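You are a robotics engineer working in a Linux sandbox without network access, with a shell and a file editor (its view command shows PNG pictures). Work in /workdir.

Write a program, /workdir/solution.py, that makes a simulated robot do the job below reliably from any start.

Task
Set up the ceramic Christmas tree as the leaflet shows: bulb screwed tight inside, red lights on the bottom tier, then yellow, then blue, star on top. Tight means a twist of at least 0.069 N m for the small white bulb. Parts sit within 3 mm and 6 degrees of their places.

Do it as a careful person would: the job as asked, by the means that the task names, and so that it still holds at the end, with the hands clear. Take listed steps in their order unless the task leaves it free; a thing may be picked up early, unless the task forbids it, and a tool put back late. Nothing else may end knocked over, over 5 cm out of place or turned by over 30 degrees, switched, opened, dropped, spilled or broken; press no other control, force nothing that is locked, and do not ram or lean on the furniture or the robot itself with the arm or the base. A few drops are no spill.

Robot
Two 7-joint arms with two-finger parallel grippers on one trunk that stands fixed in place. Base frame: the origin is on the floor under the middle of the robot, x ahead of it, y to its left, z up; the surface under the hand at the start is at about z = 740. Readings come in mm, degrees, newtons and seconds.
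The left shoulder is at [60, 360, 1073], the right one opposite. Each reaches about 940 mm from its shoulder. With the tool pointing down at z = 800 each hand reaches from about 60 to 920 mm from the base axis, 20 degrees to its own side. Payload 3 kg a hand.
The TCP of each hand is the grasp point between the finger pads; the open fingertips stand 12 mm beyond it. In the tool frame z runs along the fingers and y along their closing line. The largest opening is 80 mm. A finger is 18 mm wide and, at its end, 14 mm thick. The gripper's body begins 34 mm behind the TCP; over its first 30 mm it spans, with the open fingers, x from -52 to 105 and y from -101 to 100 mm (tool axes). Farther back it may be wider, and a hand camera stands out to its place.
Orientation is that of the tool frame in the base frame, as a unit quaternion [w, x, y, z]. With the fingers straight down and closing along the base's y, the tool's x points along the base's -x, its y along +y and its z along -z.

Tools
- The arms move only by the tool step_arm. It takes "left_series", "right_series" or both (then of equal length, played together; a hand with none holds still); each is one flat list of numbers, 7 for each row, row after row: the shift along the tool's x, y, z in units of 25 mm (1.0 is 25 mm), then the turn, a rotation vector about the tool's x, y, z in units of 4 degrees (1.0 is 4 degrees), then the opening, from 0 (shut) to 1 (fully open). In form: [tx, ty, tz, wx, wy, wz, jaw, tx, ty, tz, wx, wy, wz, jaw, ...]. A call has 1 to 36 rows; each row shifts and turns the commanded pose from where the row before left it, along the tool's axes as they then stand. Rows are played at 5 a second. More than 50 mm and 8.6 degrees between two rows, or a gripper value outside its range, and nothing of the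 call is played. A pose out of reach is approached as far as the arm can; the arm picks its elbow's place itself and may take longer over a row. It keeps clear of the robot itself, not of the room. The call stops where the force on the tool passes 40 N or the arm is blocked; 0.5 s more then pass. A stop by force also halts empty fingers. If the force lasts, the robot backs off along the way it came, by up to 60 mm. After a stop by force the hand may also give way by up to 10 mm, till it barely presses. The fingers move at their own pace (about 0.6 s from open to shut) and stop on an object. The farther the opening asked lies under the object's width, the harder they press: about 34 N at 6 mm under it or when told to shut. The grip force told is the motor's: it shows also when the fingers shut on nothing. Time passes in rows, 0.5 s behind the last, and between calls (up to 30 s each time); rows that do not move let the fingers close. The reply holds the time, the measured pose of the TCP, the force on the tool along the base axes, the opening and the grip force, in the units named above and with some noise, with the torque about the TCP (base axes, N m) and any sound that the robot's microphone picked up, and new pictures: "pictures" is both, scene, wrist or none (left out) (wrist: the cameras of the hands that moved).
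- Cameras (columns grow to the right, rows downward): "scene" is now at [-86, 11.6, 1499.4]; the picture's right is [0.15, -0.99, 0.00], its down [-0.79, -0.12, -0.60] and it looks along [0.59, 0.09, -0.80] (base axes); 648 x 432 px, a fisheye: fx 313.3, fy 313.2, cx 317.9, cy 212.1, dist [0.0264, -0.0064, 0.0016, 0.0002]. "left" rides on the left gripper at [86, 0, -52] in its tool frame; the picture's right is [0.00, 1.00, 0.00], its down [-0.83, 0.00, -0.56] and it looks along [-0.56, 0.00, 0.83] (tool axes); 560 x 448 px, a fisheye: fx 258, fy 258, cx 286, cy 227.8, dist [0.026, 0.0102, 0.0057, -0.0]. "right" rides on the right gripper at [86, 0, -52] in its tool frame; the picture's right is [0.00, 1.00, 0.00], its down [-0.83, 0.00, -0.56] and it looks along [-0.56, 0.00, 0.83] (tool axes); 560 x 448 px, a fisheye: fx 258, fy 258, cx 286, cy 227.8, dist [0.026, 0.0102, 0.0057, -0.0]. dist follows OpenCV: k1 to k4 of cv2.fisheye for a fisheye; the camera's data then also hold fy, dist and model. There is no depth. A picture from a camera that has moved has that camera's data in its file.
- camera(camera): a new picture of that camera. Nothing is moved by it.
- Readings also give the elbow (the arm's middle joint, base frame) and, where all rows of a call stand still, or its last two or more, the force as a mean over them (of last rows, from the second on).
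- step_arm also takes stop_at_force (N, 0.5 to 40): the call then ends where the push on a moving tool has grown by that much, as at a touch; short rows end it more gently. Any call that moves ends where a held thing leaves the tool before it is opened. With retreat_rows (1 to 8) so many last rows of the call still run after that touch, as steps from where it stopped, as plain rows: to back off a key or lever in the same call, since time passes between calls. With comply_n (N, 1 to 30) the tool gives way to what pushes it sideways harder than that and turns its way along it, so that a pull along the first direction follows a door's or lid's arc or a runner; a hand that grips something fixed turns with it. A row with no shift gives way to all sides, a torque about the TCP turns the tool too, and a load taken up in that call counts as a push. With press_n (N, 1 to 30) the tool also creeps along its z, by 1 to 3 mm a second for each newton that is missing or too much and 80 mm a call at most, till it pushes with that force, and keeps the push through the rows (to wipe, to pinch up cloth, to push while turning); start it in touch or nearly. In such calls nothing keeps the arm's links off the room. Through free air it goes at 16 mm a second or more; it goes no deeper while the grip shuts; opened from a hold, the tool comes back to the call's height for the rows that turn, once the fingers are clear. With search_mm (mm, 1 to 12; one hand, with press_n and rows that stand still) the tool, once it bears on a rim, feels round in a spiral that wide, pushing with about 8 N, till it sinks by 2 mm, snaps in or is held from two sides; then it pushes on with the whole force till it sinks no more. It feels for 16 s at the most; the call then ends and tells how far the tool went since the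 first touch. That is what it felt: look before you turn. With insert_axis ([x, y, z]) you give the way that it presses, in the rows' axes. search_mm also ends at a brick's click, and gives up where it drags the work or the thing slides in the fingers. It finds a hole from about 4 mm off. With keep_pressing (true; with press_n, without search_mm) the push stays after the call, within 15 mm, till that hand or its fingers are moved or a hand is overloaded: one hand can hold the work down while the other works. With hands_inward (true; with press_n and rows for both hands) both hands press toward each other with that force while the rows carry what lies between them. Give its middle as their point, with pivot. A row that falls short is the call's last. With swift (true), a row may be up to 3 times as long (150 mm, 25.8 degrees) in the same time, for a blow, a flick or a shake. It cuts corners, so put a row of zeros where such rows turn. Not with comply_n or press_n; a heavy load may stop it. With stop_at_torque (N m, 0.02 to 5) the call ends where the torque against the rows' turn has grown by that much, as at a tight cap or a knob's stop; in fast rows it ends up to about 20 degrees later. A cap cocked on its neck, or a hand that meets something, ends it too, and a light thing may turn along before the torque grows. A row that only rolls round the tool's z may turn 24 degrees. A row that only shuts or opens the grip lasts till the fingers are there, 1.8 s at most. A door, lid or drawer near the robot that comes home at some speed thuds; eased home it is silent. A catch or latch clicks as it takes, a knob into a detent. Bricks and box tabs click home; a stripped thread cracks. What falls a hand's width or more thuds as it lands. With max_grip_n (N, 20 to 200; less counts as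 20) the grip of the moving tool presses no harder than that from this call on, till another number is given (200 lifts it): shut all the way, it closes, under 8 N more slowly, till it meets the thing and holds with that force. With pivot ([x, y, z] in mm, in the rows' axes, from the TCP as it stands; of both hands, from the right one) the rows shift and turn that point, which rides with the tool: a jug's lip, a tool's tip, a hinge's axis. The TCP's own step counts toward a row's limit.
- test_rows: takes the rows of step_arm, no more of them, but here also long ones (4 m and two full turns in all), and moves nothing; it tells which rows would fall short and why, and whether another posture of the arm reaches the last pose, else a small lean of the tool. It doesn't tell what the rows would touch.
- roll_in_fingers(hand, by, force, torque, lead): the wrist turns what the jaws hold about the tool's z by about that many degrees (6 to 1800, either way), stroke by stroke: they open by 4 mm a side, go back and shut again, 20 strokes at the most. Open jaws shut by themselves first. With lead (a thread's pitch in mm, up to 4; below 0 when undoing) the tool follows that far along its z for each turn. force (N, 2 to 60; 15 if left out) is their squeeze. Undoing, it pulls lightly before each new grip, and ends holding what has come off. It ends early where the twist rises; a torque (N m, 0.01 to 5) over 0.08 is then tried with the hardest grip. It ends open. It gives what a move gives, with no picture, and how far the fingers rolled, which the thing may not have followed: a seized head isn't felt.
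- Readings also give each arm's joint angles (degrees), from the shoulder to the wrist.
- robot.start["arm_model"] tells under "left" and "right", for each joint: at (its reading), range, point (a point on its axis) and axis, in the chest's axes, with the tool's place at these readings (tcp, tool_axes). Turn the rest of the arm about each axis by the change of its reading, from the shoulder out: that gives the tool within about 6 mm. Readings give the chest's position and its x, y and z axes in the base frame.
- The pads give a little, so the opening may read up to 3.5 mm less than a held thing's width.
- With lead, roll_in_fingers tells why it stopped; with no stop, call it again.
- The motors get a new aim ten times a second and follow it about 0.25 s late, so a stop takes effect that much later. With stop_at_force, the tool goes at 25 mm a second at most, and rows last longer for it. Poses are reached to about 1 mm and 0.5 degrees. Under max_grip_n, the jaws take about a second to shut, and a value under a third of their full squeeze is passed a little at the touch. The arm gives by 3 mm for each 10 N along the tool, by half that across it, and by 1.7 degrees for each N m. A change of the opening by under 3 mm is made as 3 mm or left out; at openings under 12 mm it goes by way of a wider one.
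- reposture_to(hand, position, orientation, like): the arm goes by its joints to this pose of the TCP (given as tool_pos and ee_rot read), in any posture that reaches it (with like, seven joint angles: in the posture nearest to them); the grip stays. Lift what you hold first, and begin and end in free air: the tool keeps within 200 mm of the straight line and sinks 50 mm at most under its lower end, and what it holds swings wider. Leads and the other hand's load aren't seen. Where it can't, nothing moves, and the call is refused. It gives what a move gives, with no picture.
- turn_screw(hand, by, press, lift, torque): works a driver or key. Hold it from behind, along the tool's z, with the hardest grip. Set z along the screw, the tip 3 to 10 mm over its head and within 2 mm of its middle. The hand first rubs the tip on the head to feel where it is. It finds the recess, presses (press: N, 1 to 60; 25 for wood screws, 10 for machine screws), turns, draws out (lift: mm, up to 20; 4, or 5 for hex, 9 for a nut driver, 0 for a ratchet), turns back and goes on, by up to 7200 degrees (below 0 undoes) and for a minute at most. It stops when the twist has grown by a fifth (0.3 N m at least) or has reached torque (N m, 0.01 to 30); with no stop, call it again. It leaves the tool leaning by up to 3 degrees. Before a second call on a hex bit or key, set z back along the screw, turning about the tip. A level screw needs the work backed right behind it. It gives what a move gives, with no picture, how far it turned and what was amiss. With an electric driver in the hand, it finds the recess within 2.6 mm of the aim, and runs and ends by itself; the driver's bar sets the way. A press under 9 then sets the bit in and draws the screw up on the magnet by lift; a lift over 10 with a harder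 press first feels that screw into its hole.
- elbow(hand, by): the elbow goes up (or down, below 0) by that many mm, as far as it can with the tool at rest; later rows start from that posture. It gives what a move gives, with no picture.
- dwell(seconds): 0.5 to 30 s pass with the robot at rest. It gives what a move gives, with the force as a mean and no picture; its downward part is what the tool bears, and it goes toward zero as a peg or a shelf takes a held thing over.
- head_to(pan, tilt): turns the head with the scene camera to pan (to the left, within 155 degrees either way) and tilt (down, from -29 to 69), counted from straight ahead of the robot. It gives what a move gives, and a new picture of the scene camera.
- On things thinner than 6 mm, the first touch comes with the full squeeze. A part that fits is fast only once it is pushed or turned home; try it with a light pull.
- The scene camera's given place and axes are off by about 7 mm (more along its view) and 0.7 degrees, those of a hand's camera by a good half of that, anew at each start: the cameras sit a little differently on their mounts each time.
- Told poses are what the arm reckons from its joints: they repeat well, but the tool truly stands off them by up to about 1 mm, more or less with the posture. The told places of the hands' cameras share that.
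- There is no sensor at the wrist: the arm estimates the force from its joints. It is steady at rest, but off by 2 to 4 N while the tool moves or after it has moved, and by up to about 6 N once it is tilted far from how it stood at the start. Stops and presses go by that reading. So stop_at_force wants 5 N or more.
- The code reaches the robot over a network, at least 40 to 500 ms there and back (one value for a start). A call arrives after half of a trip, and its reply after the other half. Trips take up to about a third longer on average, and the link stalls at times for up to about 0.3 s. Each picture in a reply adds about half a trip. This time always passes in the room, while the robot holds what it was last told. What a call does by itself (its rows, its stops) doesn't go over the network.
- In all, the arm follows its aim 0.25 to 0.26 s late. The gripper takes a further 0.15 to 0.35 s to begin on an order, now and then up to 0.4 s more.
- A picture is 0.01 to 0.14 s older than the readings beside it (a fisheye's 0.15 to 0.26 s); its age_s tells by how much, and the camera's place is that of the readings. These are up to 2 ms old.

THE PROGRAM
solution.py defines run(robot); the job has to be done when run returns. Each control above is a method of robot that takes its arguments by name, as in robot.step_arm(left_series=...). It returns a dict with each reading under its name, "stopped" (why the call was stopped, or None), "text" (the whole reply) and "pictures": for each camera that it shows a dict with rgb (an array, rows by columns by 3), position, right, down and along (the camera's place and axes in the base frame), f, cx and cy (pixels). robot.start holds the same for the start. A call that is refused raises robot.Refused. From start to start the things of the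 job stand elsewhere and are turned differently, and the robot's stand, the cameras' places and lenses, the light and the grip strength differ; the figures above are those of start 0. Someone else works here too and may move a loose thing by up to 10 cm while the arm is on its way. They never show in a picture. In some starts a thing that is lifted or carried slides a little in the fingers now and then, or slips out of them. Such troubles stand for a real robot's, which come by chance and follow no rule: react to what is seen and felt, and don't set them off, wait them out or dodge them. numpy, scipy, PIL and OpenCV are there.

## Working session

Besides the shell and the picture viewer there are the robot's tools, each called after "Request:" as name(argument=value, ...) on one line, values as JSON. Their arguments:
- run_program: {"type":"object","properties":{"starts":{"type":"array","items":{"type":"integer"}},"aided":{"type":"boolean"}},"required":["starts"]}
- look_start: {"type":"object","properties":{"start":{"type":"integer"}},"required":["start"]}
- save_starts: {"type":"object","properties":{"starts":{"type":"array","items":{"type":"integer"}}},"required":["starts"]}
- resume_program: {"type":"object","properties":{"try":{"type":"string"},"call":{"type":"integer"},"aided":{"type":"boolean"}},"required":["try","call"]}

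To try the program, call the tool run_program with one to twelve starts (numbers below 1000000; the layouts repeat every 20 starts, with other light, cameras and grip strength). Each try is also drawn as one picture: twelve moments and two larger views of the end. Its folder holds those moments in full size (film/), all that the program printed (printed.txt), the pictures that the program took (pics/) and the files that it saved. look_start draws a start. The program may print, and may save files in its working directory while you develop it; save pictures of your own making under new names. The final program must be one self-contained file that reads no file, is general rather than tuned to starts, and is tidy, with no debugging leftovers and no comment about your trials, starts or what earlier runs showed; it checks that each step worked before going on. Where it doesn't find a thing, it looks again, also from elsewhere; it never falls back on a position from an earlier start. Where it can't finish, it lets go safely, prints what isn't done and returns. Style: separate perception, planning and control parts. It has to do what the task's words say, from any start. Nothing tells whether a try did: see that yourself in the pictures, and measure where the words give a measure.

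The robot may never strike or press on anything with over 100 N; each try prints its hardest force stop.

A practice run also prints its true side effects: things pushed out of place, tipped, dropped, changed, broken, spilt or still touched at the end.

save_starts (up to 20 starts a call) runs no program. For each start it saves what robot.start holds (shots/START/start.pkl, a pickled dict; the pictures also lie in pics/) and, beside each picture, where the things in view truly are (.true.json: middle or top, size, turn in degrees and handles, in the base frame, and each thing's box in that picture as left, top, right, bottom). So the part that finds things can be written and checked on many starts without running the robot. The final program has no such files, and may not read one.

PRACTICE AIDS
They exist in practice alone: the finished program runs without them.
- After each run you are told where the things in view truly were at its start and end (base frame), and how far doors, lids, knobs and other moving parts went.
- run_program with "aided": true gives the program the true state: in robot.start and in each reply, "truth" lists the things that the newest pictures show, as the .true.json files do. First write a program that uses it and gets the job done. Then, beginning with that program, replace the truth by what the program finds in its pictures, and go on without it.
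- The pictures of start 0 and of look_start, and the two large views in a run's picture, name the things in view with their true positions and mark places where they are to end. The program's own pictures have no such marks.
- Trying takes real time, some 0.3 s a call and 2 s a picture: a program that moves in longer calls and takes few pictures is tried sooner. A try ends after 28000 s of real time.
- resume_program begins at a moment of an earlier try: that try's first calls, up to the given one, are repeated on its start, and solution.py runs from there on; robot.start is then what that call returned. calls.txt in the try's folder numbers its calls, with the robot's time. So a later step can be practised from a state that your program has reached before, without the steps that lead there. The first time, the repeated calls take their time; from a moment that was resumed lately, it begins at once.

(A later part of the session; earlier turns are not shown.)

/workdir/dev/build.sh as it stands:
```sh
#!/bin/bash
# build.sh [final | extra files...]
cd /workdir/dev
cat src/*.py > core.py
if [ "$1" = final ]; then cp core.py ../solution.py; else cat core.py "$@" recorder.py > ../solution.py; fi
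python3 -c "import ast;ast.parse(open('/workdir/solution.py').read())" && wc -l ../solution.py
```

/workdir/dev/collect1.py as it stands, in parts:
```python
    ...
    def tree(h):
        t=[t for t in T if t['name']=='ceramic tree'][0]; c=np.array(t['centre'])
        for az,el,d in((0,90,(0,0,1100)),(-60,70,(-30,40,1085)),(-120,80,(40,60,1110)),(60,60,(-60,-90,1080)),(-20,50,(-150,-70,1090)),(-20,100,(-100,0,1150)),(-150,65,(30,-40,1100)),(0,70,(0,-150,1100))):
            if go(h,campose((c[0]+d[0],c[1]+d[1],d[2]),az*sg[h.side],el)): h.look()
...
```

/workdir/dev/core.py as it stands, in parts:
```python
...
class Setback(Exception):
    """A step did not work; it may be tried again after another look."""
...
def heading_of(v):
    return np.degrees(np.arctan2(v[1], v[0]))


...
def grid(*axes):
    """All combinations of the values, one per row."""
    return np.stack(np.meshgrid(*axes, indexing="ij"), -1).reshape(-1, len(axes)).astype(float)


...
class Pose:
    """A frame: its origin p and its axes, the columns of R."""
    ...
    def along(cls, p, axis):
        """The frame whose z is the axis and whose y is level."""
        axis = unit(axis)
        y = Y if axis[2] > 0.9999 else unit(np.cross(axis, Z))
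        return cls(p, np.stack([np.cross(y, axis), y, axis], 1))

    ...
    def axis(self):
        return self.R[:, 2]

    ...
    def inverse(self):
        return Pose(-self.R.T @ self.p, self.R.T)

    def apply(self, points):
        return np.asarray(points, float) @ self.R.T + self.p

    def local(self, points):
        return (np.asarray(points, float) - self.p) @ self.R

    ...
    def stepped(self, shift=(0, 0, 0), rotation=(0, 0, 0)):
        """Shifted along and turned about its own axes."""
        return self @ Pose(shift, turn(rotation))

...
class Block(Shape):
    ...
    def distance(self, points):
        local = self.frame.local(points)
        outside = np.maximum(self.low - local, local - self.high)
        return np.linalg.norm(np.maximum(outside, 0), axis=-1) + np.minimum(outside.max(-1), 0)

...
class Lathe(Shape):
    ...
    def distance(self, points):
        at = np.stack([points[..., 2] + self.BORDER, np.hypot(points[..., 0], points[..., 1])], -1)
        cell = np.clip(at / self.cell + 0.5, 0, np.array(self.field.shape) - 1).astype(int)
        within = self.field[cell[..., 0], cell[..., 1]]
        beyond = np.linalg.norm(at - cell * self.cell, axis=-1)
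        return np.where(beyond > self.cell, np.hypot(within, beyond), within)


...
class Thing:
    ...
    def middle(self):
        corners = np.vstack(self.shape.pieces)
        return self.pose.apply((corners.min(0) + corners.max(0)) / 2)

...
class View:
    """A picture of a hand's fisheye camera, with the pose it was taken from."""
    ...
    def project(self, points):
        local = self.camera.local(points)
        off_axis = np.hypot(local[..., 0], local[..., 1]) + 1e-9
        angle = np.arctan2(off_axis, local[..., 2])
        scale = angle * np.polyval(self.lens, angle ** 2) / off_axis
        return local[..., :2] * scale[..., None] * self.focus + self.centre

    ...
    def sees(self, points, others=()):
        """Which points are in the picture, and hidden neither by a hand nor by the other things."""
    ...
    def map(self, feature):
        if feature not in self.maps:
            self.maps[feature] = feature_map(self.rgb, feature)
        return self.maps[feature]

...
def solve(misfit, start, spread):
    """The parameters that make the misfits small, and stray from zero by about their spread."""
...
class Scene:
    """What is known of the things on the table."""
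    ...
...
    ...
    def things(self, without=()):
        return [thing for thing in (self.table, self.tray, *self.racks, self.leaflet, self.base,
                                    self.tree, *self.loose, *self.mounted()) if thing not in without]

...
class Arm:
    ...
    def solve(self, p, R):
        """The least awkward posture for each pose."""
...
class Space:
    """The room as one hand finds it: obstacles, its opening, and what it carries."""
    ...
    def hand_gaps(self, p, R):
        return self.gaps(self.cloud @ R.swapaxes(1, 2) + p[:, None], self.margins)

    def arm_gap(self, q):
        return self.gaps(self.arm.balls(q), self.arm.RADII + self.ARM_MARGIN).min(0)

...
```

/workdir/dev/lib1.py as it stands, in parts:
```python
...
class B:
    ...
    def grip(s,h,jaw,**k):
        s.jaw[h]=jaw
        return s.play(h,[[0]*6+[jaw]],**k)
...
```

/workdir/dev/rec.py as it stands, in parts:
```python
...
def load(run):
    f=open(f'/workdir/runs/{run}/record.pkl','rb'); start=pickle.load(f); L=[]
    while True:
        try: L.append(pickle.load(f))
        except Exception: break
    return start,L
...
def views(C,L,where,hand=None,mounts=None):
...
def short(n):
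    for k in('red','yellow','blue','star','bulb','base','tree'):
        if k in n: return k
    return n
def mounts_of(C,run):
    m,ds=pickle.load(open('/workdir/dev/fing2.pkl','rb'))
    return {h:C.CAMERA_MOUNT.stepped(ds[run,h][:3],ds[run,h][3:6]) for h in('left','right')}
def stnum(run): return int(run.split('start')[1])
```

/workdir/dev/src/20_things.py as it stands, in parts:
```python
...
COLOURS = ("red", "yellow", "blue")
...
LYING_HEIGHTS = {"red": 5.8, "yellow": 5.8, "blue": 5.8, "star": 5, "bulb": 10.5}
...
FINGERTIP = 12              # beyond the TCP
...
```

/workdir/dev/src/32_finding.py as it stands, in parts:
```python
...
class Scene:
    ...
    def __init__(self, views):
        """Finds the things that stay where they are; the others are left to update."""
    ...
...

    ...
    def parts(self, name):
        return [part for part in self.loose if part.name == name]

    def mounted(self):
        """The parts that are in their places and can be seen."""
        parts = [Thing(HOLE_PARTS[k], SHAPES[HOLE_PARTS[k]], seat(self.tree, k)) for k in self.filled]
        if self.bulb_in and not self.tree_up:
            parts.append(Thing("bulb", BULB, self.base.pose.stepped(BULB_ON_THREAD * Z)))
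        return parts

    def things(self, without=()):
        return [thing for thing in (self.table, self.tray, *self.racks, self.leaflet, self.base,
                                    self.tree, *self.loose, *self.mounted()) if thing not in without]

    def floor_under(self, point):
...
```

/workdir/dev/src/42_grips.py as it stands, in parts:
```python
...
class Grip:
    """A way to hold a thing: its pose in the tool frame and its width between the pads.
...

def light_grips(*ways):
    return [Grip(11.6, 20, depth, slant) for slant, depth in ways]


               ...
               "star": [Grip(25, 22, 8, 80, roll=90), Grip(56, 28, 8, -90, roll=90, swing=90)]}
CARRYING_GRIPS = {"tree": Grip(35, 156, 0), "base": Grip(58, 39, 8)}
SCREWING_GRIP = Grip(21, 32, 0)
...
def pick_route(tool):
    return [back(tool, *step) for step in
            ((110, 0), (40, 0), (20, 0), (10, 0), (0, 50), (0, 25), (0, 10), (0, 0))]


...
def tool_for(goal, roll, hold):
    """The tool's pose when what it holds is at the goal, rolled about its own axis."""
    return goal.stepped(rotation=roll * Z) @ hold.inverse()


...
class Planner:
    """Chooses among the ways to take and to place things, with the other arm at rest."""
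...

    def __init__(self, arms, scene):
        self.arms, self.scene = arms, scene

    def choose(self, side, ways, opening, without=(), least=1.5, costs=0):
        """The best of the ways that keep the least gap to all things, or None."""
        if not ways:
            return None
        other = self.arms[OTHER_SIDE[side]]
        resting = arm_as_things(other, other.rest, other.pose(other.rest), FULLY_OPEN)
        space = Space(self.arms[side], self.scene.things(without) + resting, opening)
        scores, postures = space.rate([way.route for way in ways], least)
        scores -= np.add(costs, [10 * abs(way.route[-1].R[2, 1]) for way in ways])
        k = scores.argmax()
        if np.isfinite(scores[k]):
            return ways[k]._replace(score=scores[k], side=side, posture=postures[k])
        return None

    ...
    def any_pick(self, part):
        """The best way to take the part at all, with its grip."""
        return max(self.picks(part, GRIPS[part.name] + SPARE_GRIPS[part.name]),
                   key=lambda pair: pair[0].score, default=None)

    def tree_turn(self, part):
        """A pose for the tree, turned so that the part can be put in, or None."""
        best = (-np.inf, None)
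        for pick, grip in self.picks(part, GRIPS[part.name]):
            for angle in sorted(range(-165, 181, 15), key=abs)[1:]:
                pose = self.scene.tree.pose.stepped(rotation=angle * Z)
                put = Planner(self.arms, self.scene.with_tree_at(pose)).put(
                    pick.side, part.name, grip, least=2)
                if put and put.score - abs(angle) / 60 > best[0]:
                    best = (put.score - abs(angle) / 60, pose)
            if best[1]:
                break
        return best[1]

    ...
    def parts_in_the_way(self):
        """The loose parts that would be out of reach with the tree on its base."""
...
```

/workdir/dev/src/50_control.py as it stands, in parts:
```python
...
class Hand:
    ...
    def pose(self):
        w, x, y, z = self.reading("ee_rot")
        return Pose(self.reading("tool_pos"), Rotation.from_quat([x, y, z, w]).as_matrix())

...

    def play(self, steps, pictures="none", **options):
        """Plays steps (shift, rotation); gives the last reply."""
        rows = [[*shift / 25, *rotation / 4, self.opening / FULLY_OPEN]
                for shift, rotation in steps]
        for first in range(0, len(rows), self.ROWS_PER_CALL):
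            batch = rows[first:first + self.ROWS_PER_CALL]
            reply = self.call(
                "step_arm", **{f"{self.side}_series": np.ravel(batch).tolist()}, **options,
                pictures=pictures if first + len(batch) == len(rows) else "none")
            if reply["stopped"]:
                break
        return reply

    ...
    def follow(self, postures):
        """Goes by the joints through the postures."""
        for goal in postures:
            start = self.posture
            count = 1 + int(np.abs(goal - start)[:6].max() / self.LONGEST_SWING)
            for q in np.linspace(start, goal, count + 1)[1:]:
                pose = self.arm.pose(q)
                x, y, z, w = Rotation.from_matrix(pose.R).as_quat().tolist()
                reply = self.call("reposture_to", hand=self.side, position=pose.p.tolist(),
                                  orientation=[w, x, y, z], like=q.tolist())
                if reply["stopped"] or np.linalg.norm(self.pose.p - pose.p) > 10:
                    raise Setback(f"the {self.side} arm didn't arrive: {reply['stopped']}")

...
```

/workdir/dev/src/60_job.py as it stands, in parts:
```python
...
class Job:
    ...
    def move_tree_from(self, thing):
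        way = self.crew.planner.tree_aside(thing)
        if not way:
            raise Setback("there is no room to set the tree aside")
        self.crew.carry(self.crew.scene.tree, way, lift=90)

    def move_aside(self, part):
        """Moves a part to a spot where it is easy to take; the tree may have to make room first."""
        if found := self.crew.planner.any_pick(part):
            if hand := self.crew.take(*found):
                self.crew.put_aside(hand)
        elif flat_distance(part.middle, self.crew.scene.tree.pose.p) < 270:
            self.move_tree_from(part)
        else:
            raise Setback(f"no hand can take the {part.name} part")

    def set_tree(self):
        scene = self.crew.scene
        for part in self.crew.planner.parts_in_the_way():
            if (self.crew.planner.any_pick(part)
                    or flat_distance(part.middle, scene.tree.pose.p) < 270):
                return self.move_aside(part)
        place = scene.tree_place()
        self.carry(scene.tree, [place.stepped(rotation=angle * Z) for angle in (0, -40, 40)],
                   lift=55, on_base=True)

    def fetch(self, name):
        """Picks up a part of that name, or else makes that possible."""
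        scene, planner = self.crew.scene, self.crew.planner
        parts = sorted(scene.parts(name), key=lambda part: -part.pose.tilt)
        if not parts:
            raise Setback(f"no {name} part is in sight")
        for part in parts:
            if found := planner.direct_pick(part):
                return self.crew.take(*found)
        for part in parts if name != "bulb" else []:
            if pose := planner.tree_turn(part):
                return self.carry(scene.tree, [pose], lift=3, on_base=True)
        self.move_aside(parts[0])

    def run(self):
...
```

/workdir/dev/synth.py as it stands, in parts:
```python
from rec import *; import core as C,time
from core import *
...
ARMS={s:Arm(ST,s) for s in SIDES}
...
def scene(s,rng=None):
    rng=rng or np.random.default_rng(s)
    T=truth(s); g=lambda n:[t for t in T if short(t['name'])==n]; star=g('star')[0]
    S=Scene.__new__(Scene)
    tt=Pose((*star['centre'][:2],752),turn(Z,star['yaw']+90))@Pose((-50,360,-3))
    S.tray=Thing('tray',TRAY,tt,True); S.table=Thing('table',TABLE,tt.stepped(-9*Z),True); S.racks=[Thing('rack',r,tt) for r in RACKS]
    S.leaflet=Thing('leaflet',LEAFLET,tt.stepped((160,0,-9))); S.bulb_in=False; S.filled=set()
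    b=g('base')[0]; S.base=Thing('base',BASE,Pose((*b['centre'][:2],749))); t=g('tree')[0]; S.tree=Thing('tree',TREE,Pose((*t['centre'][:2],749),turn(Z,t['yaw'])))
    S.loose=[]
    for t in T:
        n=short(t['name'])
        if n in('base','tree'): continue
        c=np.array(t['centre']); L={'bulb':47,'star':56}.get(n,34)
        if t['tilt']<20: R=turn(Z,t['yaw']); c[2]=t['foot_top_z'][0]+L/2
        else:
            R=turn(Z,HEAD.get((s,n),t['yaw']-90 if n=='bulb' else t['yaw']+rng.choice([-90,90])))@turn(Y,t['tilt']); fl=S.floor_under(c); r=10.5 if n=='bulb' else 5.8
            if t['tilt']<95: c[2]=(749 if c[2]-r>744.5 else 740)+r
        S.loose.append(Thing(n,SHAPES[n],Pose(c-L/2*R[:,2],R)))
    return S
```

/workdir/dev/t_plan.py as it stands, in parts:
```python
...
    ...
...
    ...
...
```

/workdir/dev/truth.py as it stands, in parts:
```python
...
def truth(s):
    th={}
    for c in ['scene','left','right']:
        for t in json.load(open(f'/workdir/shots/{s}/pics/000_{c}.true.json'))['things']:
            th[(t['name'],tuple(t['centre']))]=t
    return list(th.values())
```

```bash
        self.tree = self.base = None
        self.loose, self.filled, self.bulb_in = [], set(), False
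        self.find_tree_and_base(views)

    def find_tree_and_base(self, views):
        self.tree, self.filled = find_tree(views, self.height, [self.leaflet])
        if self.tree_up:
            self.base = Thing("base", BASE, self.tree.pose.stepped(-TREE_SEAT * Z))
        else:
            self.base = find_base(views, self.height, [self.leaflet, self.tree])

    def update(self, views, held):
        """Finds anew all that can move, but for the parts that are held."""
        self.find_tree_and_base(views)
        self.held, self.loose = [part.name for part in held], []
        for name in ("star", "bulb", *COLOURS):
            if self.missing(name):
                self.loose += find_parts(views, name, self.height,
                                         [self.leaflet, self.tree, self.base],
                                         self.loose + self.mounted(), self.racks)[:self.missing(name)]

    def confirm(self, part, views):
        """Checks in a first close view that a small part is still there."""
        part.pose, quality = fit_thing(views, part, (4, 4, 1.5, 3, 3, 6),
                                       reaches_for(views, part.middle, (7, 4, 2)), self.racks)
        if coloured_share(views, part.name, [part.pose], self.racks)[0] < 0.4:
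            raise Setback(f"the {part.name} part is not where it was")

    def refind(self, thing, views):
        """Brings a thing's pose up to date from close views."""
        if thing is self.tree:
            pose, quality = fit_holes(views, thing, self.filled, (3, 3, 2, 0.5, 0.5, 1.5),
                                      reaches=reaches_for(views, thing.middle, (5, 2)))
        elif thing is self.base:
            pose, quality = fit_thing(views, thing, (3, 3, 2, 1, 1, 0.01),
                                      reaches_for(views, thing.middle, (6, 3, 1.5)),
                                      [self.tree, *self.mounted()])
        else:
            pose, quality = identify(views, thing.name, thing.pose.apply(BULK[thing.name] * Z),
                                     self.racks)
        if quality < 0.5:
            raise Setback(f"the {thing.name} is not where it was")
        thing.pose = pose

    def refine(self, part, views):
        """The same for a small part that is between the open fingers in the last view."""
        pose, quality = fit_thing(views, part, (1.5, 1.5, 1.5, 3, 3, 3),
                                  reaches_for(views, part.middle, (2, 1)), self.racks)
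        if quality < 0.5 or coloured_share(views[-1:], part.name, [pose], self.racks)[0] < 0.5:
            raise Setback(f"the {part.name} part has moved")
        part.pose = pose

    def accept(self, name, hole, views):
        """Checks that a part has stayed in the place where it was let go, and notes that."""
        if name == "bulb":
            self.bulb_in = True
            return
        part = Thing(name, SHAPES[name], seat(self.tree, hole))
        pose, quality = fit_thing(views, part, (2, 2, 3, 4, 4, 4),
                                  reaches_for(views, part.middle, (4, 2, 1)), [self.tree])
        if quality < 0.5 or np.linalg.norm(pose.p - part.pose.p) > 3:
            raise Setback(f"the {name} part doesn't sit in its hole")
        self.filled.add(hole)

    @property
    def height(self):
        return self.table.pose.p[2]

    @property
    def tree_up(self):
        return self.tree.pose.p[2] > self.height + TREE_SEAT - 10

    @property
    def tree_seated(self):
        base_height = self.floor_under(self.tree.pose.p)
        return abs(self.tree.pose.p[2] - base_height - TREE_SEAT) < 4 and self.tree.pose.tilt < 3

    def tree_place(self):
        return Pose(self.base.pose.apply(TREE_SEAT * Z), straightened(self.tree.pose).R)

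    def empty_holes(self, name):
        return [k for k, part in enumerate(HOLE_PARTS) if part == name and k not in self.filled]

    def missing(self, name):
        """How many parts of that name are neither in their places, nor held, nor found."""
        wanted = int(not self.bulb_in) if name == "bulb" else len(self.empty_holes(name))
        return max(0, wanted - self.held.count(name) - len(self.parts(name)))

    def complete(self):
        return not any(self.missing(name) for name in BULK)

    def places(self, name):
        """The poses at which a part of that name is to be let go, by the numbers of the holes."""
        if name == "bulb":
            return {None: self.base.pose.stepped(BULB_ON_THREAD * Z)}
        return {k: seat(self.tree, k).stepped(3 * Z) for k in self.empty_holes(name)}

'''+s[s.index('    def parts(self, name):'):]
open(f,'w').write(s)
E
python3 - <<'E'
s=open('/workdir/dev/synth.py').read()
s=s.replace("HEAD.get((s,n),rng.uniform(-180,180))","HEAD.get((s,n),t['yaw']-90 if n=='bulb' else t['yaw']+rng.choice([-90,90]))")
open('/workdir/dev/synth.py','w').write(s)
E
cat > t_plan.py <<'E'
from synth import *
class FakeHand:
    def __init__(s,side): s.side=side; s.load=None
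class FakeCrew(Crew):
    def __init__(s,S): s.scene=S; s.arms=ARMS; s.hands={k:FakeHand(k) for k in SIDES}; s.log=''
    def take(s,pick,grip):
        h=s.hands[pick.side]; p=pick.goal; p.pose=pick.route[-1]@grip.pose; h.load,h.grip,h.hold=p,grip,grip.pose; s.scene.loose.remove(p)
        s.log+=' %s%s%d(%.0f'%(p.name[0]+('u' if p.name=='bulb' else ''),pick.side[0].upper(),(GRIPS[p.name]+SPARE_GRIPS[p.name]).index(grip),-pick.score); return h
    def insert(s,h):
        put=s.planner.put(h.side,h.load.name,h.grip,h.hold,0.3)
        if not put: return False
        s.log+=',%.0f)'%-put.score
        if h.load.name=='bulb': s.scene.bulb_in=True
        else: s.scene.filled.add(put.goal)
        h.load=None; return True
    def put_aside(s,h):
        w=s.planner.aside(h.side,h.load,h.grip,h.hold)
        if not w: raise Setback('no aside')
        s.log+=' ASIDE%.0f)'%flat_distance(w.goal.p,h.load.pose.p); h.load.pose=w.goal; s.scene.loose.append(h.load); h.load=None
    def screw_bulb(s): pass
    def carry(s,t,way,lift,on_base=False):
        s.log+=' %s%s[%.0f,%.0f|%.0f]'%(t.name.upper(),way.side[0],flat_distance(t.pose.p,way.goal.p),t.pose.step_to(way.goal)[1][2],-way.score); t.pose=way.goal
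if __name__=='__main__':
  for s in map(int,sys.argv[1:]):
    J=Job.__new__(Job); J.crew=FakeCrew(scene(s%20,np.random.default_rng(s))); J.base_checked=J.bulb_tight=False; t0=time.time()
    try:
        for _ in range(70):
            if not J.left_to_do(): break
            J.step()
        else: J.crew.log+=' LOOP'
    except Setback as e: J.crew.log+=' !!! '+str(e)
    print(s,J.crew.log[:420],'%.0fs'%(time.time()-t0),flush=True)
E
./build.sh; (python3 t_plan.py 0 1 2 3 4 5 6 7 8 9 > o1.txt 2>&1 &) ; python3 t_plan.py 10 11 12 13 14 15 16 17 18 19 > o2.txt 2>&1; sleep 10; cat o1.txt o2.txt
```

```text
2009 ../solution.py
0  buR0(2,0) yL2(0 ASIDE405) bR3(0 ASIDE383) TREEl[233,-40|0] rL7(1,0) rR0(1,2) rR7(5,1) rL0(1,2) rR7(0,1) yL0(5,1) yR0(0,1) yL0(1,2) yL0(0,3) bL0(1,0) bL7(1,0) bR0(0,2) sR0(0,0) 20s
1  buL0(0,0) rL2(1 ASIDE409) yL3(0 ASIDE427) bL3(0 ASIDE493) TREEl[278,-40|0] rR0(0,2) rL0(1,2) rR7(0,1) rL11(3 ASIDE168) rL4(0,2) rR3(4 ASIDE491) rL1(1,4) yL7(1,0) yR1(0,2) yL0(1,1) yL0(0,1) bL0(1,0) bR0(5,1) bL0(1,2) sR0(0,1) 24s
2  buL7(0 ASIDE338) buL0(1,0) rL3(0 ASIDE377) bL2(0 ASIDE524) bL2(0 ASIDE363) TREEl[227,0|0] rL0(1,2) rL7(0,0) rR0(0,3) rR6(4 ASIDE555) rL4(0,3) rL2(3 ASIDE263) rL1(0,3) yL0(2,1) yR1(0,2) yL1(1,2) yR0(2,1) bL0(1,0) bL0(0,1) TREEl[0,45|0] bL0(0,0) sL0(0,0) 32s
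3  buL7(0 ASIDE529) buL3(0,0) TREEl[263,-40|0] rL7(5,0) rR0(0,3) rL0(1,3) TREEl[0,30|0] rL0(1,2) !!! no hand can take the red part 10s
4  buL2(0 ASIDE390) buL0(0,1) TREEl[291,-40|0] rR0(1,2) rR1(0,3) rR1(0,3) rR7(1,0) rL0(0,2) yR0(2,1) yR0(0,2) yR0(1,3) yR3(0 ASIDE344) yL0(1,1) bL0(2,0) bL0(2,1) bR1(0 ASIDE247) bR0(0,0) sR0(0,0) 16s
5  buL8(0 ASIDE240) buL0(0,0) TREEl[275,0|0] rL7(4,0) rL1(0,3) rR0(1,2) rR1(1,3) rL7(1,1) yR4(5,1) yL0(1,1) yR1(1,2) yR0(0,3) bL0(0,0) bR0(0,2) bR0(0,5) sR0(0,0) 13s
6  BASEr[36,0|0] buL0(2,0) TREEl[181,0|0] rR0(1,2) rR1(0,3) rL0(1,2) rR1(2,4) rL7(1,2) yR1(0,2) yR1(0,3) yR0(1,2) yL7(0,0) bL7(1,0) bR0(0,1) bR0(0,1) sR0(0,0) 13s
7  buR10(0 ASIDE358) buL0(0,0) TREEl[241,-40|0] rR1(0,3) rL7(1,0) rR1(0,3) rL0(1,2) rL0(1,3) yL0(1,1) yR0(0,1) yR0(1,2) yL1(0,3) bL7(2,0) bR0(1,2) bL7(1,0) sL0(1,0) 14s
8  buL0(0,1) TREEl[178,0|0] rR0(0,2) rR1(0,4) rL1(1,3) rL7(1,1) TREEl[0,60|0] rL0(1,2) yR4(2,1) yL0(1,1) yR0(0,1) yL1(1,2) bR0(5,0) bL0(2,0) bL7(1,1) sR0(0,0) 13s
9  buR3(1,2) TREEl[243,0|0] rL5(0,5) rL0(2,2) rR0(1,2) TREEl[0,60|0] rL0(1,2) TREEl[0,60|0] rL0(1,2) yR1(1,2) yL0(1,2) yL1(0,2) TREEl[0,105|0] yL0(1,1) bR0(0,1) bL0(0,0) TREEl[0,60|0] bL0(0,0) sL0(0,0) 19s
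10  buL0(0,1) TREEl[217,0|0] rR0(1,2) rR0(0,3) rR1(0,4) TREEl[0,15|0] rL0(1,2) TREEl[0,75|0] rL0(1,2) yL6(5,4) yL0(1,1) yR0(1,1) TREEl[0,-75|0] yR1(2,2) bL0(1,0) bL0(1,1) TREEl[0,-60|0] bR7(5,0) sR0(0,0) 20s
11  buL2(1 ASIDE66) buL0(0,1) TREEl[213,0|0] rL1(0,3) rR1(4,3) rR1(1,3) rR7(0,1) rL1(1,4) yL1(1,2) yR0(0,1) yR0(0,2) yL0(1,2) bR7(4,0) bR0(0,2) TREEl[209,0|0] TREEl[209,-40|0] TREEl[204,0|0] TREEl[204,-40|0] TREEl[209,0|0] TREEl[209,-40|0] TREEl[204,0|0] TREEl[204,0|0] TREEl[204,0|0] TREEl[204,0|0] TREEl[204,0|0] TREEl[204,0|0] TREEl[204,0|0] TREEl[204,0|0] TREEl[204,0|0] TREEl[204,0|0] TREEl[204,0|0] TREEl[204,0|0] TRE 32s
12  buL10(0 ASIDE213) buL3(0,1) TREEl[223,0|0] rL0(1,2) rR0(0,3) rR7(0,5) TREEl[0,60|0] rL0(1,2) TREEl[0,75|0] rL0(1,2) yL4(4,1) yR0(1,1) yL0(1,3) TREEl[0,45|0] yL0(1,1) bR7(2,1) bL0(0,0) TREEl[0,-45|0] bL0(1,1) sR0(0,2) 23s
13  buL0(1,1) TREEl[312,-40|0] rR5(3,4) rL0(0,2) rR0(2,2) rL7(1,1) TREEr[0,75|0] rL0(1,2) yL0(1,1) yR0(0,1) yR0(2,1) yR1(0,2) bL0(1,0) bR0(0,0) bR0(0,2) sR0(0,0) 12s
14  buL3(6,0) TREEl[194,-40|0] rR0(0,2) rR1(1,3) rL7(2,1) rR7(0,1) rL0(1,2) yR1(5,2) yL0(1,1) yL0(1,2) yR0(0,2) bL5(2,1) bR0(5,0) bL7(3,1) sR0(0,1) 12s
15  buR0(1,1) rR3(0 ASIDE348) TREEl[215,-40|0] rL1(0,3) rR1(2,3) rR1(0,3) rL0(1,3) rR1(0,5) yR5(0,4) yL0(2,1) yR1(0,3) yR0(1,2) bL7(1,0) bR0(2,1) bL7(5,4) sL0(1,1) 19s
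16  buL0(0,1) TREEl[240,0|0] rL1(4,3) rR1(4,3) rL0(0,3) TREEl[0,75|0] rL0(1,2) TREEl[0,60|0] rL0(2,2) yL0(2,1) yR0(2,1) yR0(1,1) TREEl[0,60|0] yL1(1,2) bL0(1,0) bR0(0,1) TREEl[0,60|0] bL0(1,0) sL0(0,1) 21s
17  buL10(3 ASIDE710) buR0(3,0) TREEl[235,0|0] rL5(0,4) rR0(0,2) rR7(1,0) rR7(2,1) rR1(2,4) yR0(2,1) yR0(0,1) yL0(1,2) yR1(0,3) bL0(0,0) TREEl[201,0|0] TREEl[201,0|0] TREEl[201,0|0] TREEl[201,0|0] TREEl[201,0|0] TREEl[201,0|0] TREEl[201,0|0] TREEl[201,0|0] TREEl[201,0|0] TREEl[201,0|0] TREEl[201,0|0] TREEl[201,0|0] TREEl[201,0|0] TREEl[201,0|0] TREEl[201,0|0] TREEl[201,0|0] TREEl[201,0|0] TREEl[201,0|0] TREEl[201,0|0] T 82s
18  buL7(5 ASIDE635) buL0(0,1) bL3(0 ASIDE402) TREEl[238,0|0] rL1(1,3) rR0(0,2) rR0(0,3) !!! no hand can take the red part 11s
19  buR0(4,0) TREEl[304,-40|0] rL7(1,0) rL0(0,2) rR1(5,4) rR0(0,3) rL7(1,1) yL1(4,2) yR0(0,1) yL0(2,1) yL7(0,1) bR0(6,0) bL0(0,0) bR0(4,1) sR0(0,0) 12s
```

```bash
cd /workdir/dev; cat > t_scene.py <<'E'
from shp0 import *
import os
for run in sys.argv[1:] or RUNS:
    st,L=load(run); T=truth(stnum(run)%20); V=views(C,L,'survey',None,mounts_of(C,run)); t0=time.time()
    S=Scene(V); S.update(V,[]); s=run[-2:]+' n=%d %s'%(len(S.loose),S.filled)
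    for p in S.loose:
        t=min([t for t in T if short(t['name'])==p.name],key=lambda t:np.linalg.norm(p.middle-t['centre'])); e=np.linalg.norm(p.middle-t['centre'])
        if e>8: s+=' FALSE %s %s'%(p.name,p.middle.round())
        elif t['tilt']>20 or p.pose.tilt>10: s+=' (%s e%.0f t%.0f/%d h%.0f y%d)'%(p.name[:3],e,p.pose.tilt,t['tilt'],heading_of(p.pose.axis),t['yaw'])
    l=S.tray.pose.inverse()@S.leaflet.pose
    print(s,'leaf',l.p.round(),heading_of(l.R[:,0]).round(),'%.0fs'%(time.time()-t0),flush=True)
    pickle.dump(dict(leaf=S.leaflet.pose,tray=S.tray.pose,loose=[(p.name,p.pose) for p in S.loose]),open('scene_%d.pkl'%(stnum(run)%20),'wb'))
E
(python3 t_scene.py 014_start20 014_start21 015_start22 015_start23 015_start26 015_start30 > o1.txt 2>&1 &) ; python3 t_scene.py 015_start31 015_start32 015_start33 015_start34 015_start36 015_start37 > o2.txt 2>&1; sleep 8; cat o1.txt o2.txt
cat > d6.py <<'E'
from shp0 import *
I=[]
for run,n in (('015_start23','red'),('015_start31','blue'),('015_start37','blue')):
    st,L=load(run); T=truth(stnum(run)%20); V=views(C,L,'survey',None,mounts_of(C,run))
    c=np.array([t['centre'] for t in T if n in t['name'] and t['tilt']>45][0]); print(c)
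    V=sorted([v for v in V if v.sees(c[None]*1.0)[0]],key=lambda v:np.linalg.norm(v.camera.p-c))[:3]; a=[]
    for v in V:
        u=v.project(c); k=3.5; A=np.array([[k,0,200-k*u[0]],[0,k,150-k*u[1]]]); a.append(cv2.warpAffine(v.rgb,A,(400,300),flags=cv2.INTER_CUBIC)[::-1,::-1])
    I.append(np.hstack(a))
cv2.imwrite('a.png',np.vstack(I)[...,::-1])
E
python3 d6.py
```

```text
20 n=14 set() (bul e1 t86/90 h-133 y1) leaf [176. -29.  -9.] 2.0 18s
21 n=14 set() (bul e4 t89/90 h-3 y87) (red e1 t91/90 h-9 y-100) leaf [176.   9.  -9.] -2.0 14s
22 n=14 set() (bul e4 t85/90 h-46 y45) (red e2 t85/90 h178 y-90) leaf [177. -41.  -9.] -1.0 18s
23 n=14 set() (bul e1 t86/90 h-166 y-33) (red e3 t91/90 h-15 y-104) leaf [168. -36.  -9.] 4.0 22s
26 n=14 set() (bul e4 t84/90 h-35 y56) leaf [175.  20.  -9.] 1.0 19s
30 n=14 set() (bul e1 t87/88 h56 y-28) (yel e7 t94/90 h172 y79) leaf [175. -18.  -9.] 1.0 20s
31 n=14 set() (bul e1 t83/90 h-142 y-52) (blu e2 t93/90 h-13 y-102) leaf [192. 112.  -9.] 1.0 22s
32 n=14 set() (bul e2 t89/90 h100 y-170) (yel e1 t81/90 h-153 y124) leaf [182. -95.  -9.] 1.0 17s
33 n=14 set() (bul e4 t88/90 h135 y-134) (red e6 t91/90 h0 y-89) leaf [160. -88.  -9.] 2.0 21s
34 n=14 set() (bul e1 t89/90 h44 y132) (blu e5 t90/90 h179 y-90) leaf [172. -49. -10.] 4.0 21s
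36 n=14 set() (bul e7 t89/90 h85 y175) leaf [192.  74.  -9.] -1.0 20s
37 n=14 set() (bul e2 t86/90 h-98 y-8) (red e1 t87/90 h26 y-64) (blu e2 t104/102 h18 y105) leaf [167. -26.  -9.] -1.0 20s
[ 725. -184.  746.]
[ 744. -124.  746.]
[741. -80. 747.]
```

View /workdir/dev/a.png

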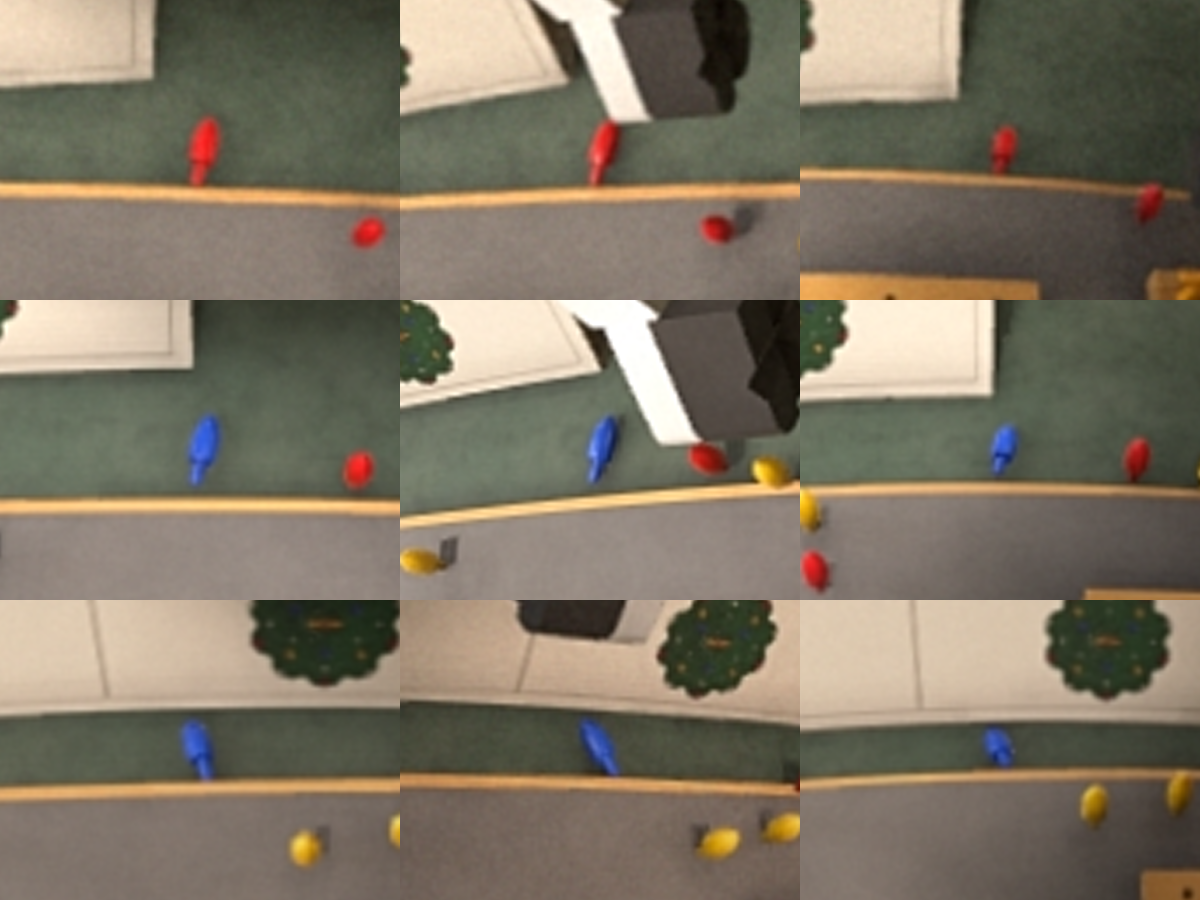

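```bash
cd /workdir/dev; python3 - <<'E'
s=open('synth.py').read()
s=s.replace("tt.stepped((160,0,-9)));","tt.stepped((172,0,-9)));")
s=s.replace("    S.loose=[]\n","    S.loose=[]; S.held=[]\n    if os.path.exists('scene_%d.pkl'%s): S.leaflet.pose=pickle.load(open('scene_%d.pkl'%s,'rb'))['leaf']\n").replace('import core as C,time','import core as C,time,os')
open('synth.py','w').write(s)
f='src/42_grips.py'; s=open(f).read()
a=s.index('def light_grips'); b=s.index('CARRYING_GRIPS =')
s=s[:a]+'''def lying_grip(name, slant, height, width=None, **more):
    """A grip on a lying part, as deep as the floor lets the fingers' corners go."""
    lean, radius = np.radians(abs(abs(slant) - 90)), LYING_HEIGHTS[name]
    depth = FINGERTIP - (min(radius - 0.8, 7) - 9 * np.sin(lean)) / np.cos(lean)
    return Grip(width or 2 * radius, height, depth, slant, **more)


# Grips with which a part can be put in its place, and further ones that only serve to move it.
GRIPS = {"bulb": [lying_grip("bulb", slant, 27) for slant in (-70, -80, -90)]
         + [Grip(21, 27, 7, slant) for slant in (50, 30, 0, -45)],
         "star": [Grip(10, 33, 4, slant) for slant in (30, 15, 0, -30)]
         + [lying_grip("star", slant, 22, 25, roll=90) for slant in (-90, -80)]}
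SPARE_GRIPS = {"bulb": [lying_grip("bulb", side * slant, 27) for slant in (90, 70, 110, 125)
                        for side in (1, -1)] + [lying_grip("bulb", 90, 24, 47, swing=90)],
               "star": [lying_grip("star", slant, 24, 25, roll=90) for slant in (80, 115, -115)]}
for colour in COLOURS:
    GRIPS[colour] = ([Grip(11.6, 20, 8, slant) for slant in (30, 20, 10, 0)]
                     + [lying_grip(colour, slant, 20) for slant in (-70, -80, -90)]
                     + [Grip(11.6, 20, 8, -45)])
    SPARE_GRIPS[colour] = ([lying_grip(colour, slant, 20 + (abs(slant) - 90) / 9)
                            for slant in (80, 70, 50, 105, -105, 120, -120, 135, -135)]
                           + [Grip(11.6, 20, 8, -25), lying_grip(colour, 90, 17, 34, swing=90)])
'''+s[b:]
open(f,'w').write(s)
E
./build.sh; cat > d4.py <<'E'
from synth import *
def why(S,part,grip,side,rolls=range(0,360,15)):
    P=Planner(ARMS,S); goal=Pose.along(part.pose.p,part.pose.axis); out=[]
    for roll in rolls:
        tool=tool_for(goal,roll,grip.pose)
        if tool.axis[2]>-0.65: continue
        r=pick_route(tool); p=np.array([x.p for x in r]); R=np.array([x.R for x in r]); worst=(99,''); arm=ARMS[side]
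        for t in S.things([part]):
            s2=Space(arm,[t],grip.opening); g=s2.hand_gaps(p,R).min(0); k=g.argmin()
            v=g[k]+(1.2 if t.floor else 0)
            if v<worst[0]: worst=(v,t.name[:4]+str(k))
        q,c=arm.solve(p,R); w2=min((Space(arm,[t],20).arm_gap(q).min(),t.name[:4]) for t in S.things())
        out.append('%s%+.1f/%.0f/%s%+.0f'%(worst[1],worst[0],c[[0,-1]].max(),w2[1],w2[0]))
    return side[0]+' '+' '.join(out)
if __name__=='__main__':
  for s in map(int,sys.argv[1:]):
    S=scene(s); S.tree.pose.p=S.base.pose.p+34*Z
    for b in S.loose:
        if b.name in COLOURS and b.pose.tilt>45 and S.tray.pose.local(b.middle)[0]>100:
            print(s,b.middle.round(),heading_of(b.pose.axis).round(),S.tray.pose.local(b.middle).round())
            print(' | '.join('%d: '%k+why(S,b,g,'right',(0,180)) for k,g in enumerate(GRIPS[b.name]+SPARE_GRIPS[b.name]) if k>3))
E
python3 d4.py 3 11 17 18
```

```text
2016 ../solution.py
3 [ 725. -184.  746.] -15.0 [ 148. -270.   -3.]
4: r leaf1-6.0/0/leaf+14 | 5: r leaf7-5.9/0/base+30 | 6: r leaf7+0.6/0/base+30 | 7: r leaf0-38.2/inf/leaf+22 | 8: r leaf3-5.4/0/base+30 | 9: r leaf3-5.9/0/leaf+15 | 10: r leaf0-36.3/inf/leaf-29 | 11: r red7-1.5/1/base+30 | 12: r red7-1.5/0/base+30 | 13: r rack3-9.7/1/base+30 | 14: r red7-3.2/1/base+30 | 15: r tabl7-24.7/inf/yell+19 | 16: r star3-8.5/1/yell+14 | 17: r  | 18: r tray7-3.2/0/base+30
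11 [ 744. -124.  746.] -13.0 [ 154. -104.   -3.]
4: r leaf2-6.0/inf/leaf+7 | 5: r leaf7-1.2/0/base+30 | 6: r tabl7+2.0/0/base+30 | 7: r leaf0-43.6/inf/base+30 | 8: r leaf7-4.2/0/base+30 | 9: r leaf3-5.9/inf/leaf+9 | 10: r leaf3-28.3/inf/leaf+14 | 11: r tabl7+2.0/0/base+30 | 12: r tabl7+2.0/0/base+30 | 13: r tray7-7.1/1/base+30 | 14: r tabl7+2.0/1/base+30 | 15: r tabl7-24.7/inf/tree-21 | 16: r tray7-1.8/1/tree-21 | 17: r  | 18: r leaf3-5.3/0/base+30
17 [741. -80. 747.] 18.0 [144. -70.  -2.]
4: r leaf0-58.8/inf/leaf+21 | 5: r leaf1-40.3/inf/leaf+7 | 6: r leaf1-27.2/3/leaf+12 | 7: r  | 8: r leaf1-8.1/inf/leaf-33 | 9: r leaf3-27.9/inf/leaf+6 | 10: r  | 11: r leaf7-5.7/0/base+30 | 12: r leaf6-5.9/0/base+30 | 13: r leaf7+0.1/1/base+30 | 14: r leaf6-5.9/1/base+30 | 15: r tray7-6.9/2/red+23 | 16: r yell7-1.4/2/red+22 | 17: r  | 18: r leaf1-26.0/1/leaf+15
18 [ 791. -207.  746.] -16.0 [ 201. -267.   -3.]
4: r leaf2-29.4/inf/leaf+22 | 5: r leaf1-25.4/1/leaf+14 | 6: r leaf1-6.0/0/leaf+25 | 7: r tabl7-28.9/inf/base+30 | 8: r leaf1-24.4/1/leaf+14 | 9: r leaf5-29.4/inf/red-24 | 10: r leaf3-29.3/inf/base+30 | 11: r leaf1-6.0/0/base+30 | 12: r leaf1-6.0/0/base+30 | 13: r tray7-7.1/1/base+30 | 14: r leaf7-5.9/1/base+30 | 15: r tabl7-24.7/inf/blue-2 | 16: r yell7-7.6/1/red+23 | 17: r  | 18: r leaf7-0.0/0/leaf+26
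```

```bash
cd /workdir/dev; python3 - <<'E'
f='src/42_grips.py'; s=open(f).read()
s=s.replace('''                            for slant in (80, 70, 50, 105, -105, 120, -120, 135, -135)]''','''                            for slant in (80, 70, 55, 100, 110, 120, -100, -110, -120, -130, -138)]''')
s=s.replace('''    def __init__(self, arms, scene):
        self.arms, self.scene = arms, scene

    def choose''','''    def __init__(self, arms, scene, ignored=()):
        self.arms, self.scene, self.ignored = arms, scene, ignored

    def choose''')
s=s.replace("self.scene.things(without) + resting, opening)","self.scene.things([*without, *self.ignored]) + resting,\n                      opening)")
s=s.replace('''    def tree_turn(self, part):''','''    def obstacle_to(self, part):
        """A loose part or the tree that has to go before the part can be taken, or None."""
        near = [thing for thing in (*self.scene.loose, self.scene.tree)
                if thing is not part and thing.distance(part.middle) < 200]
        near.sort(key=lambda thing: (thing is self.scene.tree, thing.distance(part.middle)))
        for count, thing in enumerate(near, 1):
            if Planner(self.arms, self.scene, near[:count]).any_pick(part):
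                return thing
        return None

    def tree_turn(self, part):''')
open(f,'w').write(s)
f='src/60_job.py'; s=open(f).read()
a=s.index('    def move_aside'); b=s.index('        place = scene.tree_place()')
s=s[:a]+'''    def move_aside(self, part, depth=2):
        """Moves a part to a spot where it is easy to take, or else what is in the way of that.

        Tells whether there was anything to do.
        """
        planner = self.crew.planner
        if found := planner.any_pick(part):
            if hand := self.crew.take(*found):
                self.crew.put_aside(hand)
            return True
        obstacle = planner.obstacle_to(part)
        if obstacle is self.crew.scene.tree:
            self.move_tree_from(part)
            return True
        return bool(obstacle and depth and self.move_aside(obstacle, depth - 1))

    def set_tree(self):
        scene = self.crew.scene
        if any(self.move_aside(part) for part in self.crew.planner.parts_in_the_way()):
            return
'''+s[b:]
s=s.replace('''        self.move_aside(parts[0])
''','''        if not any(self.move_aside(part) for part in parts):
            raise Setback(f"no hand can take a {name} part")
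''')
open(f,'w').write(s)
f='src/32_finding.py'; s=open(f).read()
s=s.replace('''        return [thing for thing in (self.table, self.tray, *self.racks, self.leaflet, self.base,
                                    self.tree, *self.loose, *self.mounted()) if thing not in without]
''','''        things = [self.table, self.tray, *self.racks, self.leaflet, self.base, self.tree, *self.loose]
        return [thing for thing in things if thing not in without] + (
            [] if self.tree in without else self.mounted())
''')
open(f,'w').write(s)
s=open('synth.py').read()
s=s.replace("tt.stepped((172,0,-9)));","tt.stepped((172,150 if s==18 else 0,-9)));")
open('synth.py','w').write(s)
E
./build.sh; timeout 500 python3 t_plan.py 3 11 > o1.txt 2>&1 & timeout 500 python3 t_plan.py 17 18 > o2.txt 2>&1; wait; cat o1.txt o2.txt
```

```text
2033 ../solution.py
3  buL15(0 ASIDE596) buR9(0 ASIDE45) buR9(0 ASIDE45) buR0(0,1) rR3(0 ASIDE393) TREEl[263,-40|0] rR0(1,3) rL0(1,3) rR1(0,4) TREEl[0,30|0] rL0(0,2) rR14(0 ASIDE361) TREEl[0,90|0] rL5(0,4) yL0(1,1) yR0(1,1) yL0(0,1) yR0(0,1) bL0(1,0) bR0(2,1) bR0(1,3) sL0(1,1) 23s
11  buL12(0 ASIDE735) buL0(0,1) TREEl[213,0|0] rL0(0,2) rR1(4,3) rR0(1,2) rR7(0,1) rL1(1,4) yL0(0,1) yR0(0,1) yR0(0,2) yL0(1,2) bR6(4,4) bR7(4,0) bR0(0,3) sR0(0,0) 12s
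17  buL15(3 ASIDE710) buR0(3,0) yR3(0 ASIDE526) TREEl[235,0|0] rL5(0,4) rR0(0,2) rR1(1,4) rR7(2,0) rR1(2,4) yR0(2,1) yR1(0,2) yL0(1,2) yR0(0,2) bL0(0,0) bL0(2,1) bR18(4 ASIDE387) bL4(0,1) sR0(0,0) 14s
18  !!! there is no room to set the tree aside 1s
```

```bash
cd /workdir/dev; python3 - <<'E'
import cv2,numpy as np
I=[cv2.imread(f'/workdir/shots/{s}/pics/000_scene.png') for s in (18,7,2,11)]
cv2.imwrite('a.png',np.vstack([np.hstack(I[:2]),np.hstack(I[2:])]))
from synth import *
S=scene(18); print(S.parts('bulb')[0].middle.round(),heading_of(S.parts('bulb')[0].pose.axis),S.tree.pose.p,S.tray.pose.p)
E
```

```text
[561. 448. 760.] 172.0 [565. 290. 749.] [590.  60. 749.]
```

View /workdir/dev/a.png

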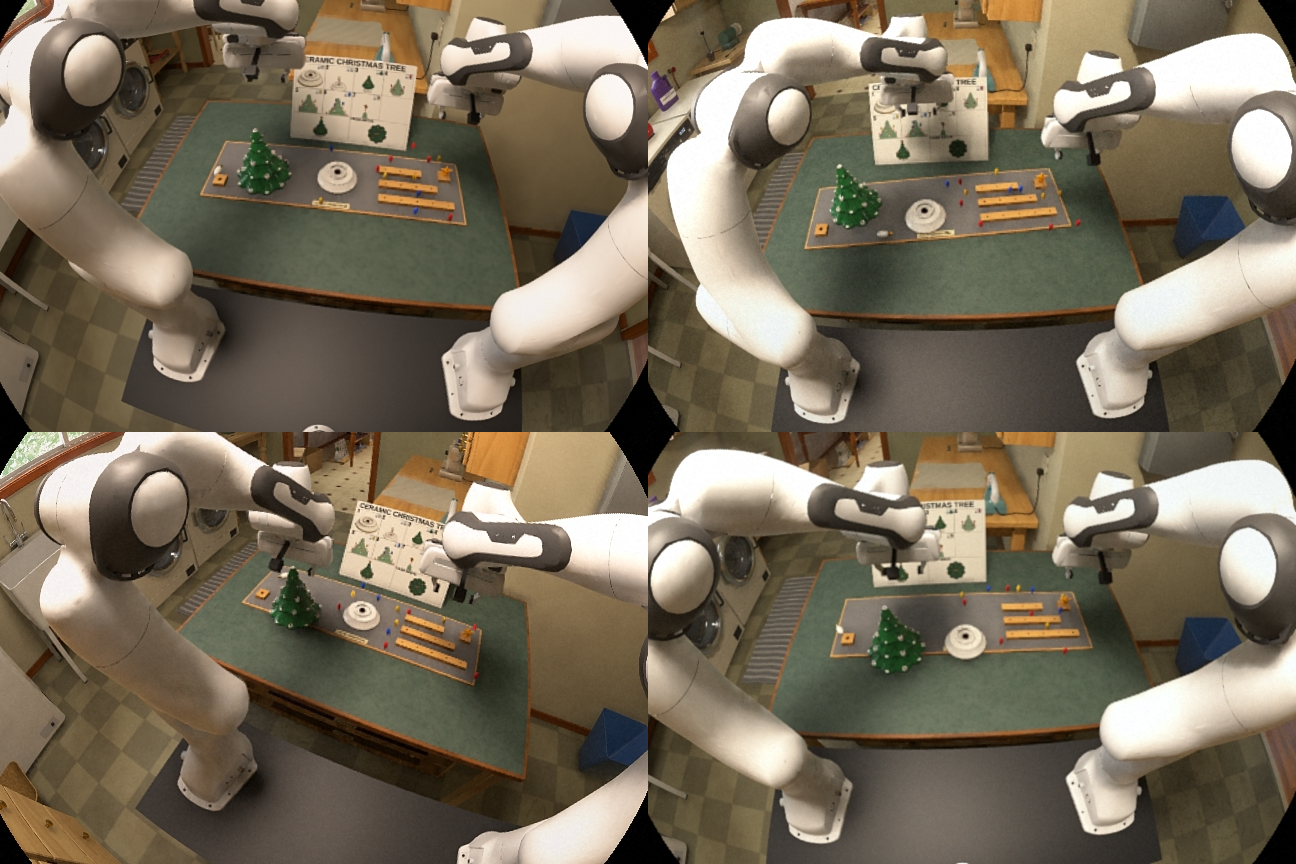

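```bash
cd /workdir/dev; cat > d7.py <<'E'
from synth import *
I=[]
for s in range(20):
    S=scene(s); p=pickle.load(open(f'/workdir/shots/{s}/start.pkl','rb'))['pictures']['scene']
    v=View(p,Pose(p['position'],np.array([p['right'],p['down'],p['along']]).T),Pose(),80)
    xs,ys=np.arange(300,-501,-5),np.arange(700,-701,-5)
    P=S.tray.pose.apply(grid(xs,ys,[-9])); u=v.project(P).reshape(len(xs),len(ys),2).astype(np.float32)
    im=cv2.remap(v.rgb,u[...,0],u[...,1],cv2.INTER_LINEAR).copy()
    for x in(-300,-400): cv2.line(im,(0,(300-x)//5),(300,(300-x)//5),(255,0,255),1)
    for y in(500,-500): cv2.line(im,((700-y)//5,0),((700-y)//5,200),(255,0,255),1)
    cv2.putText(im,str(s),(2,14),0,.5,(255,255,0)); I.append(im)
cv2.imwrite('a.png',np.vstack([np.hstack(I[k:k+5]) for k in range(0,20,5)])[...,::-1])
E
python3 d7.py
```

```text
(no output)
```

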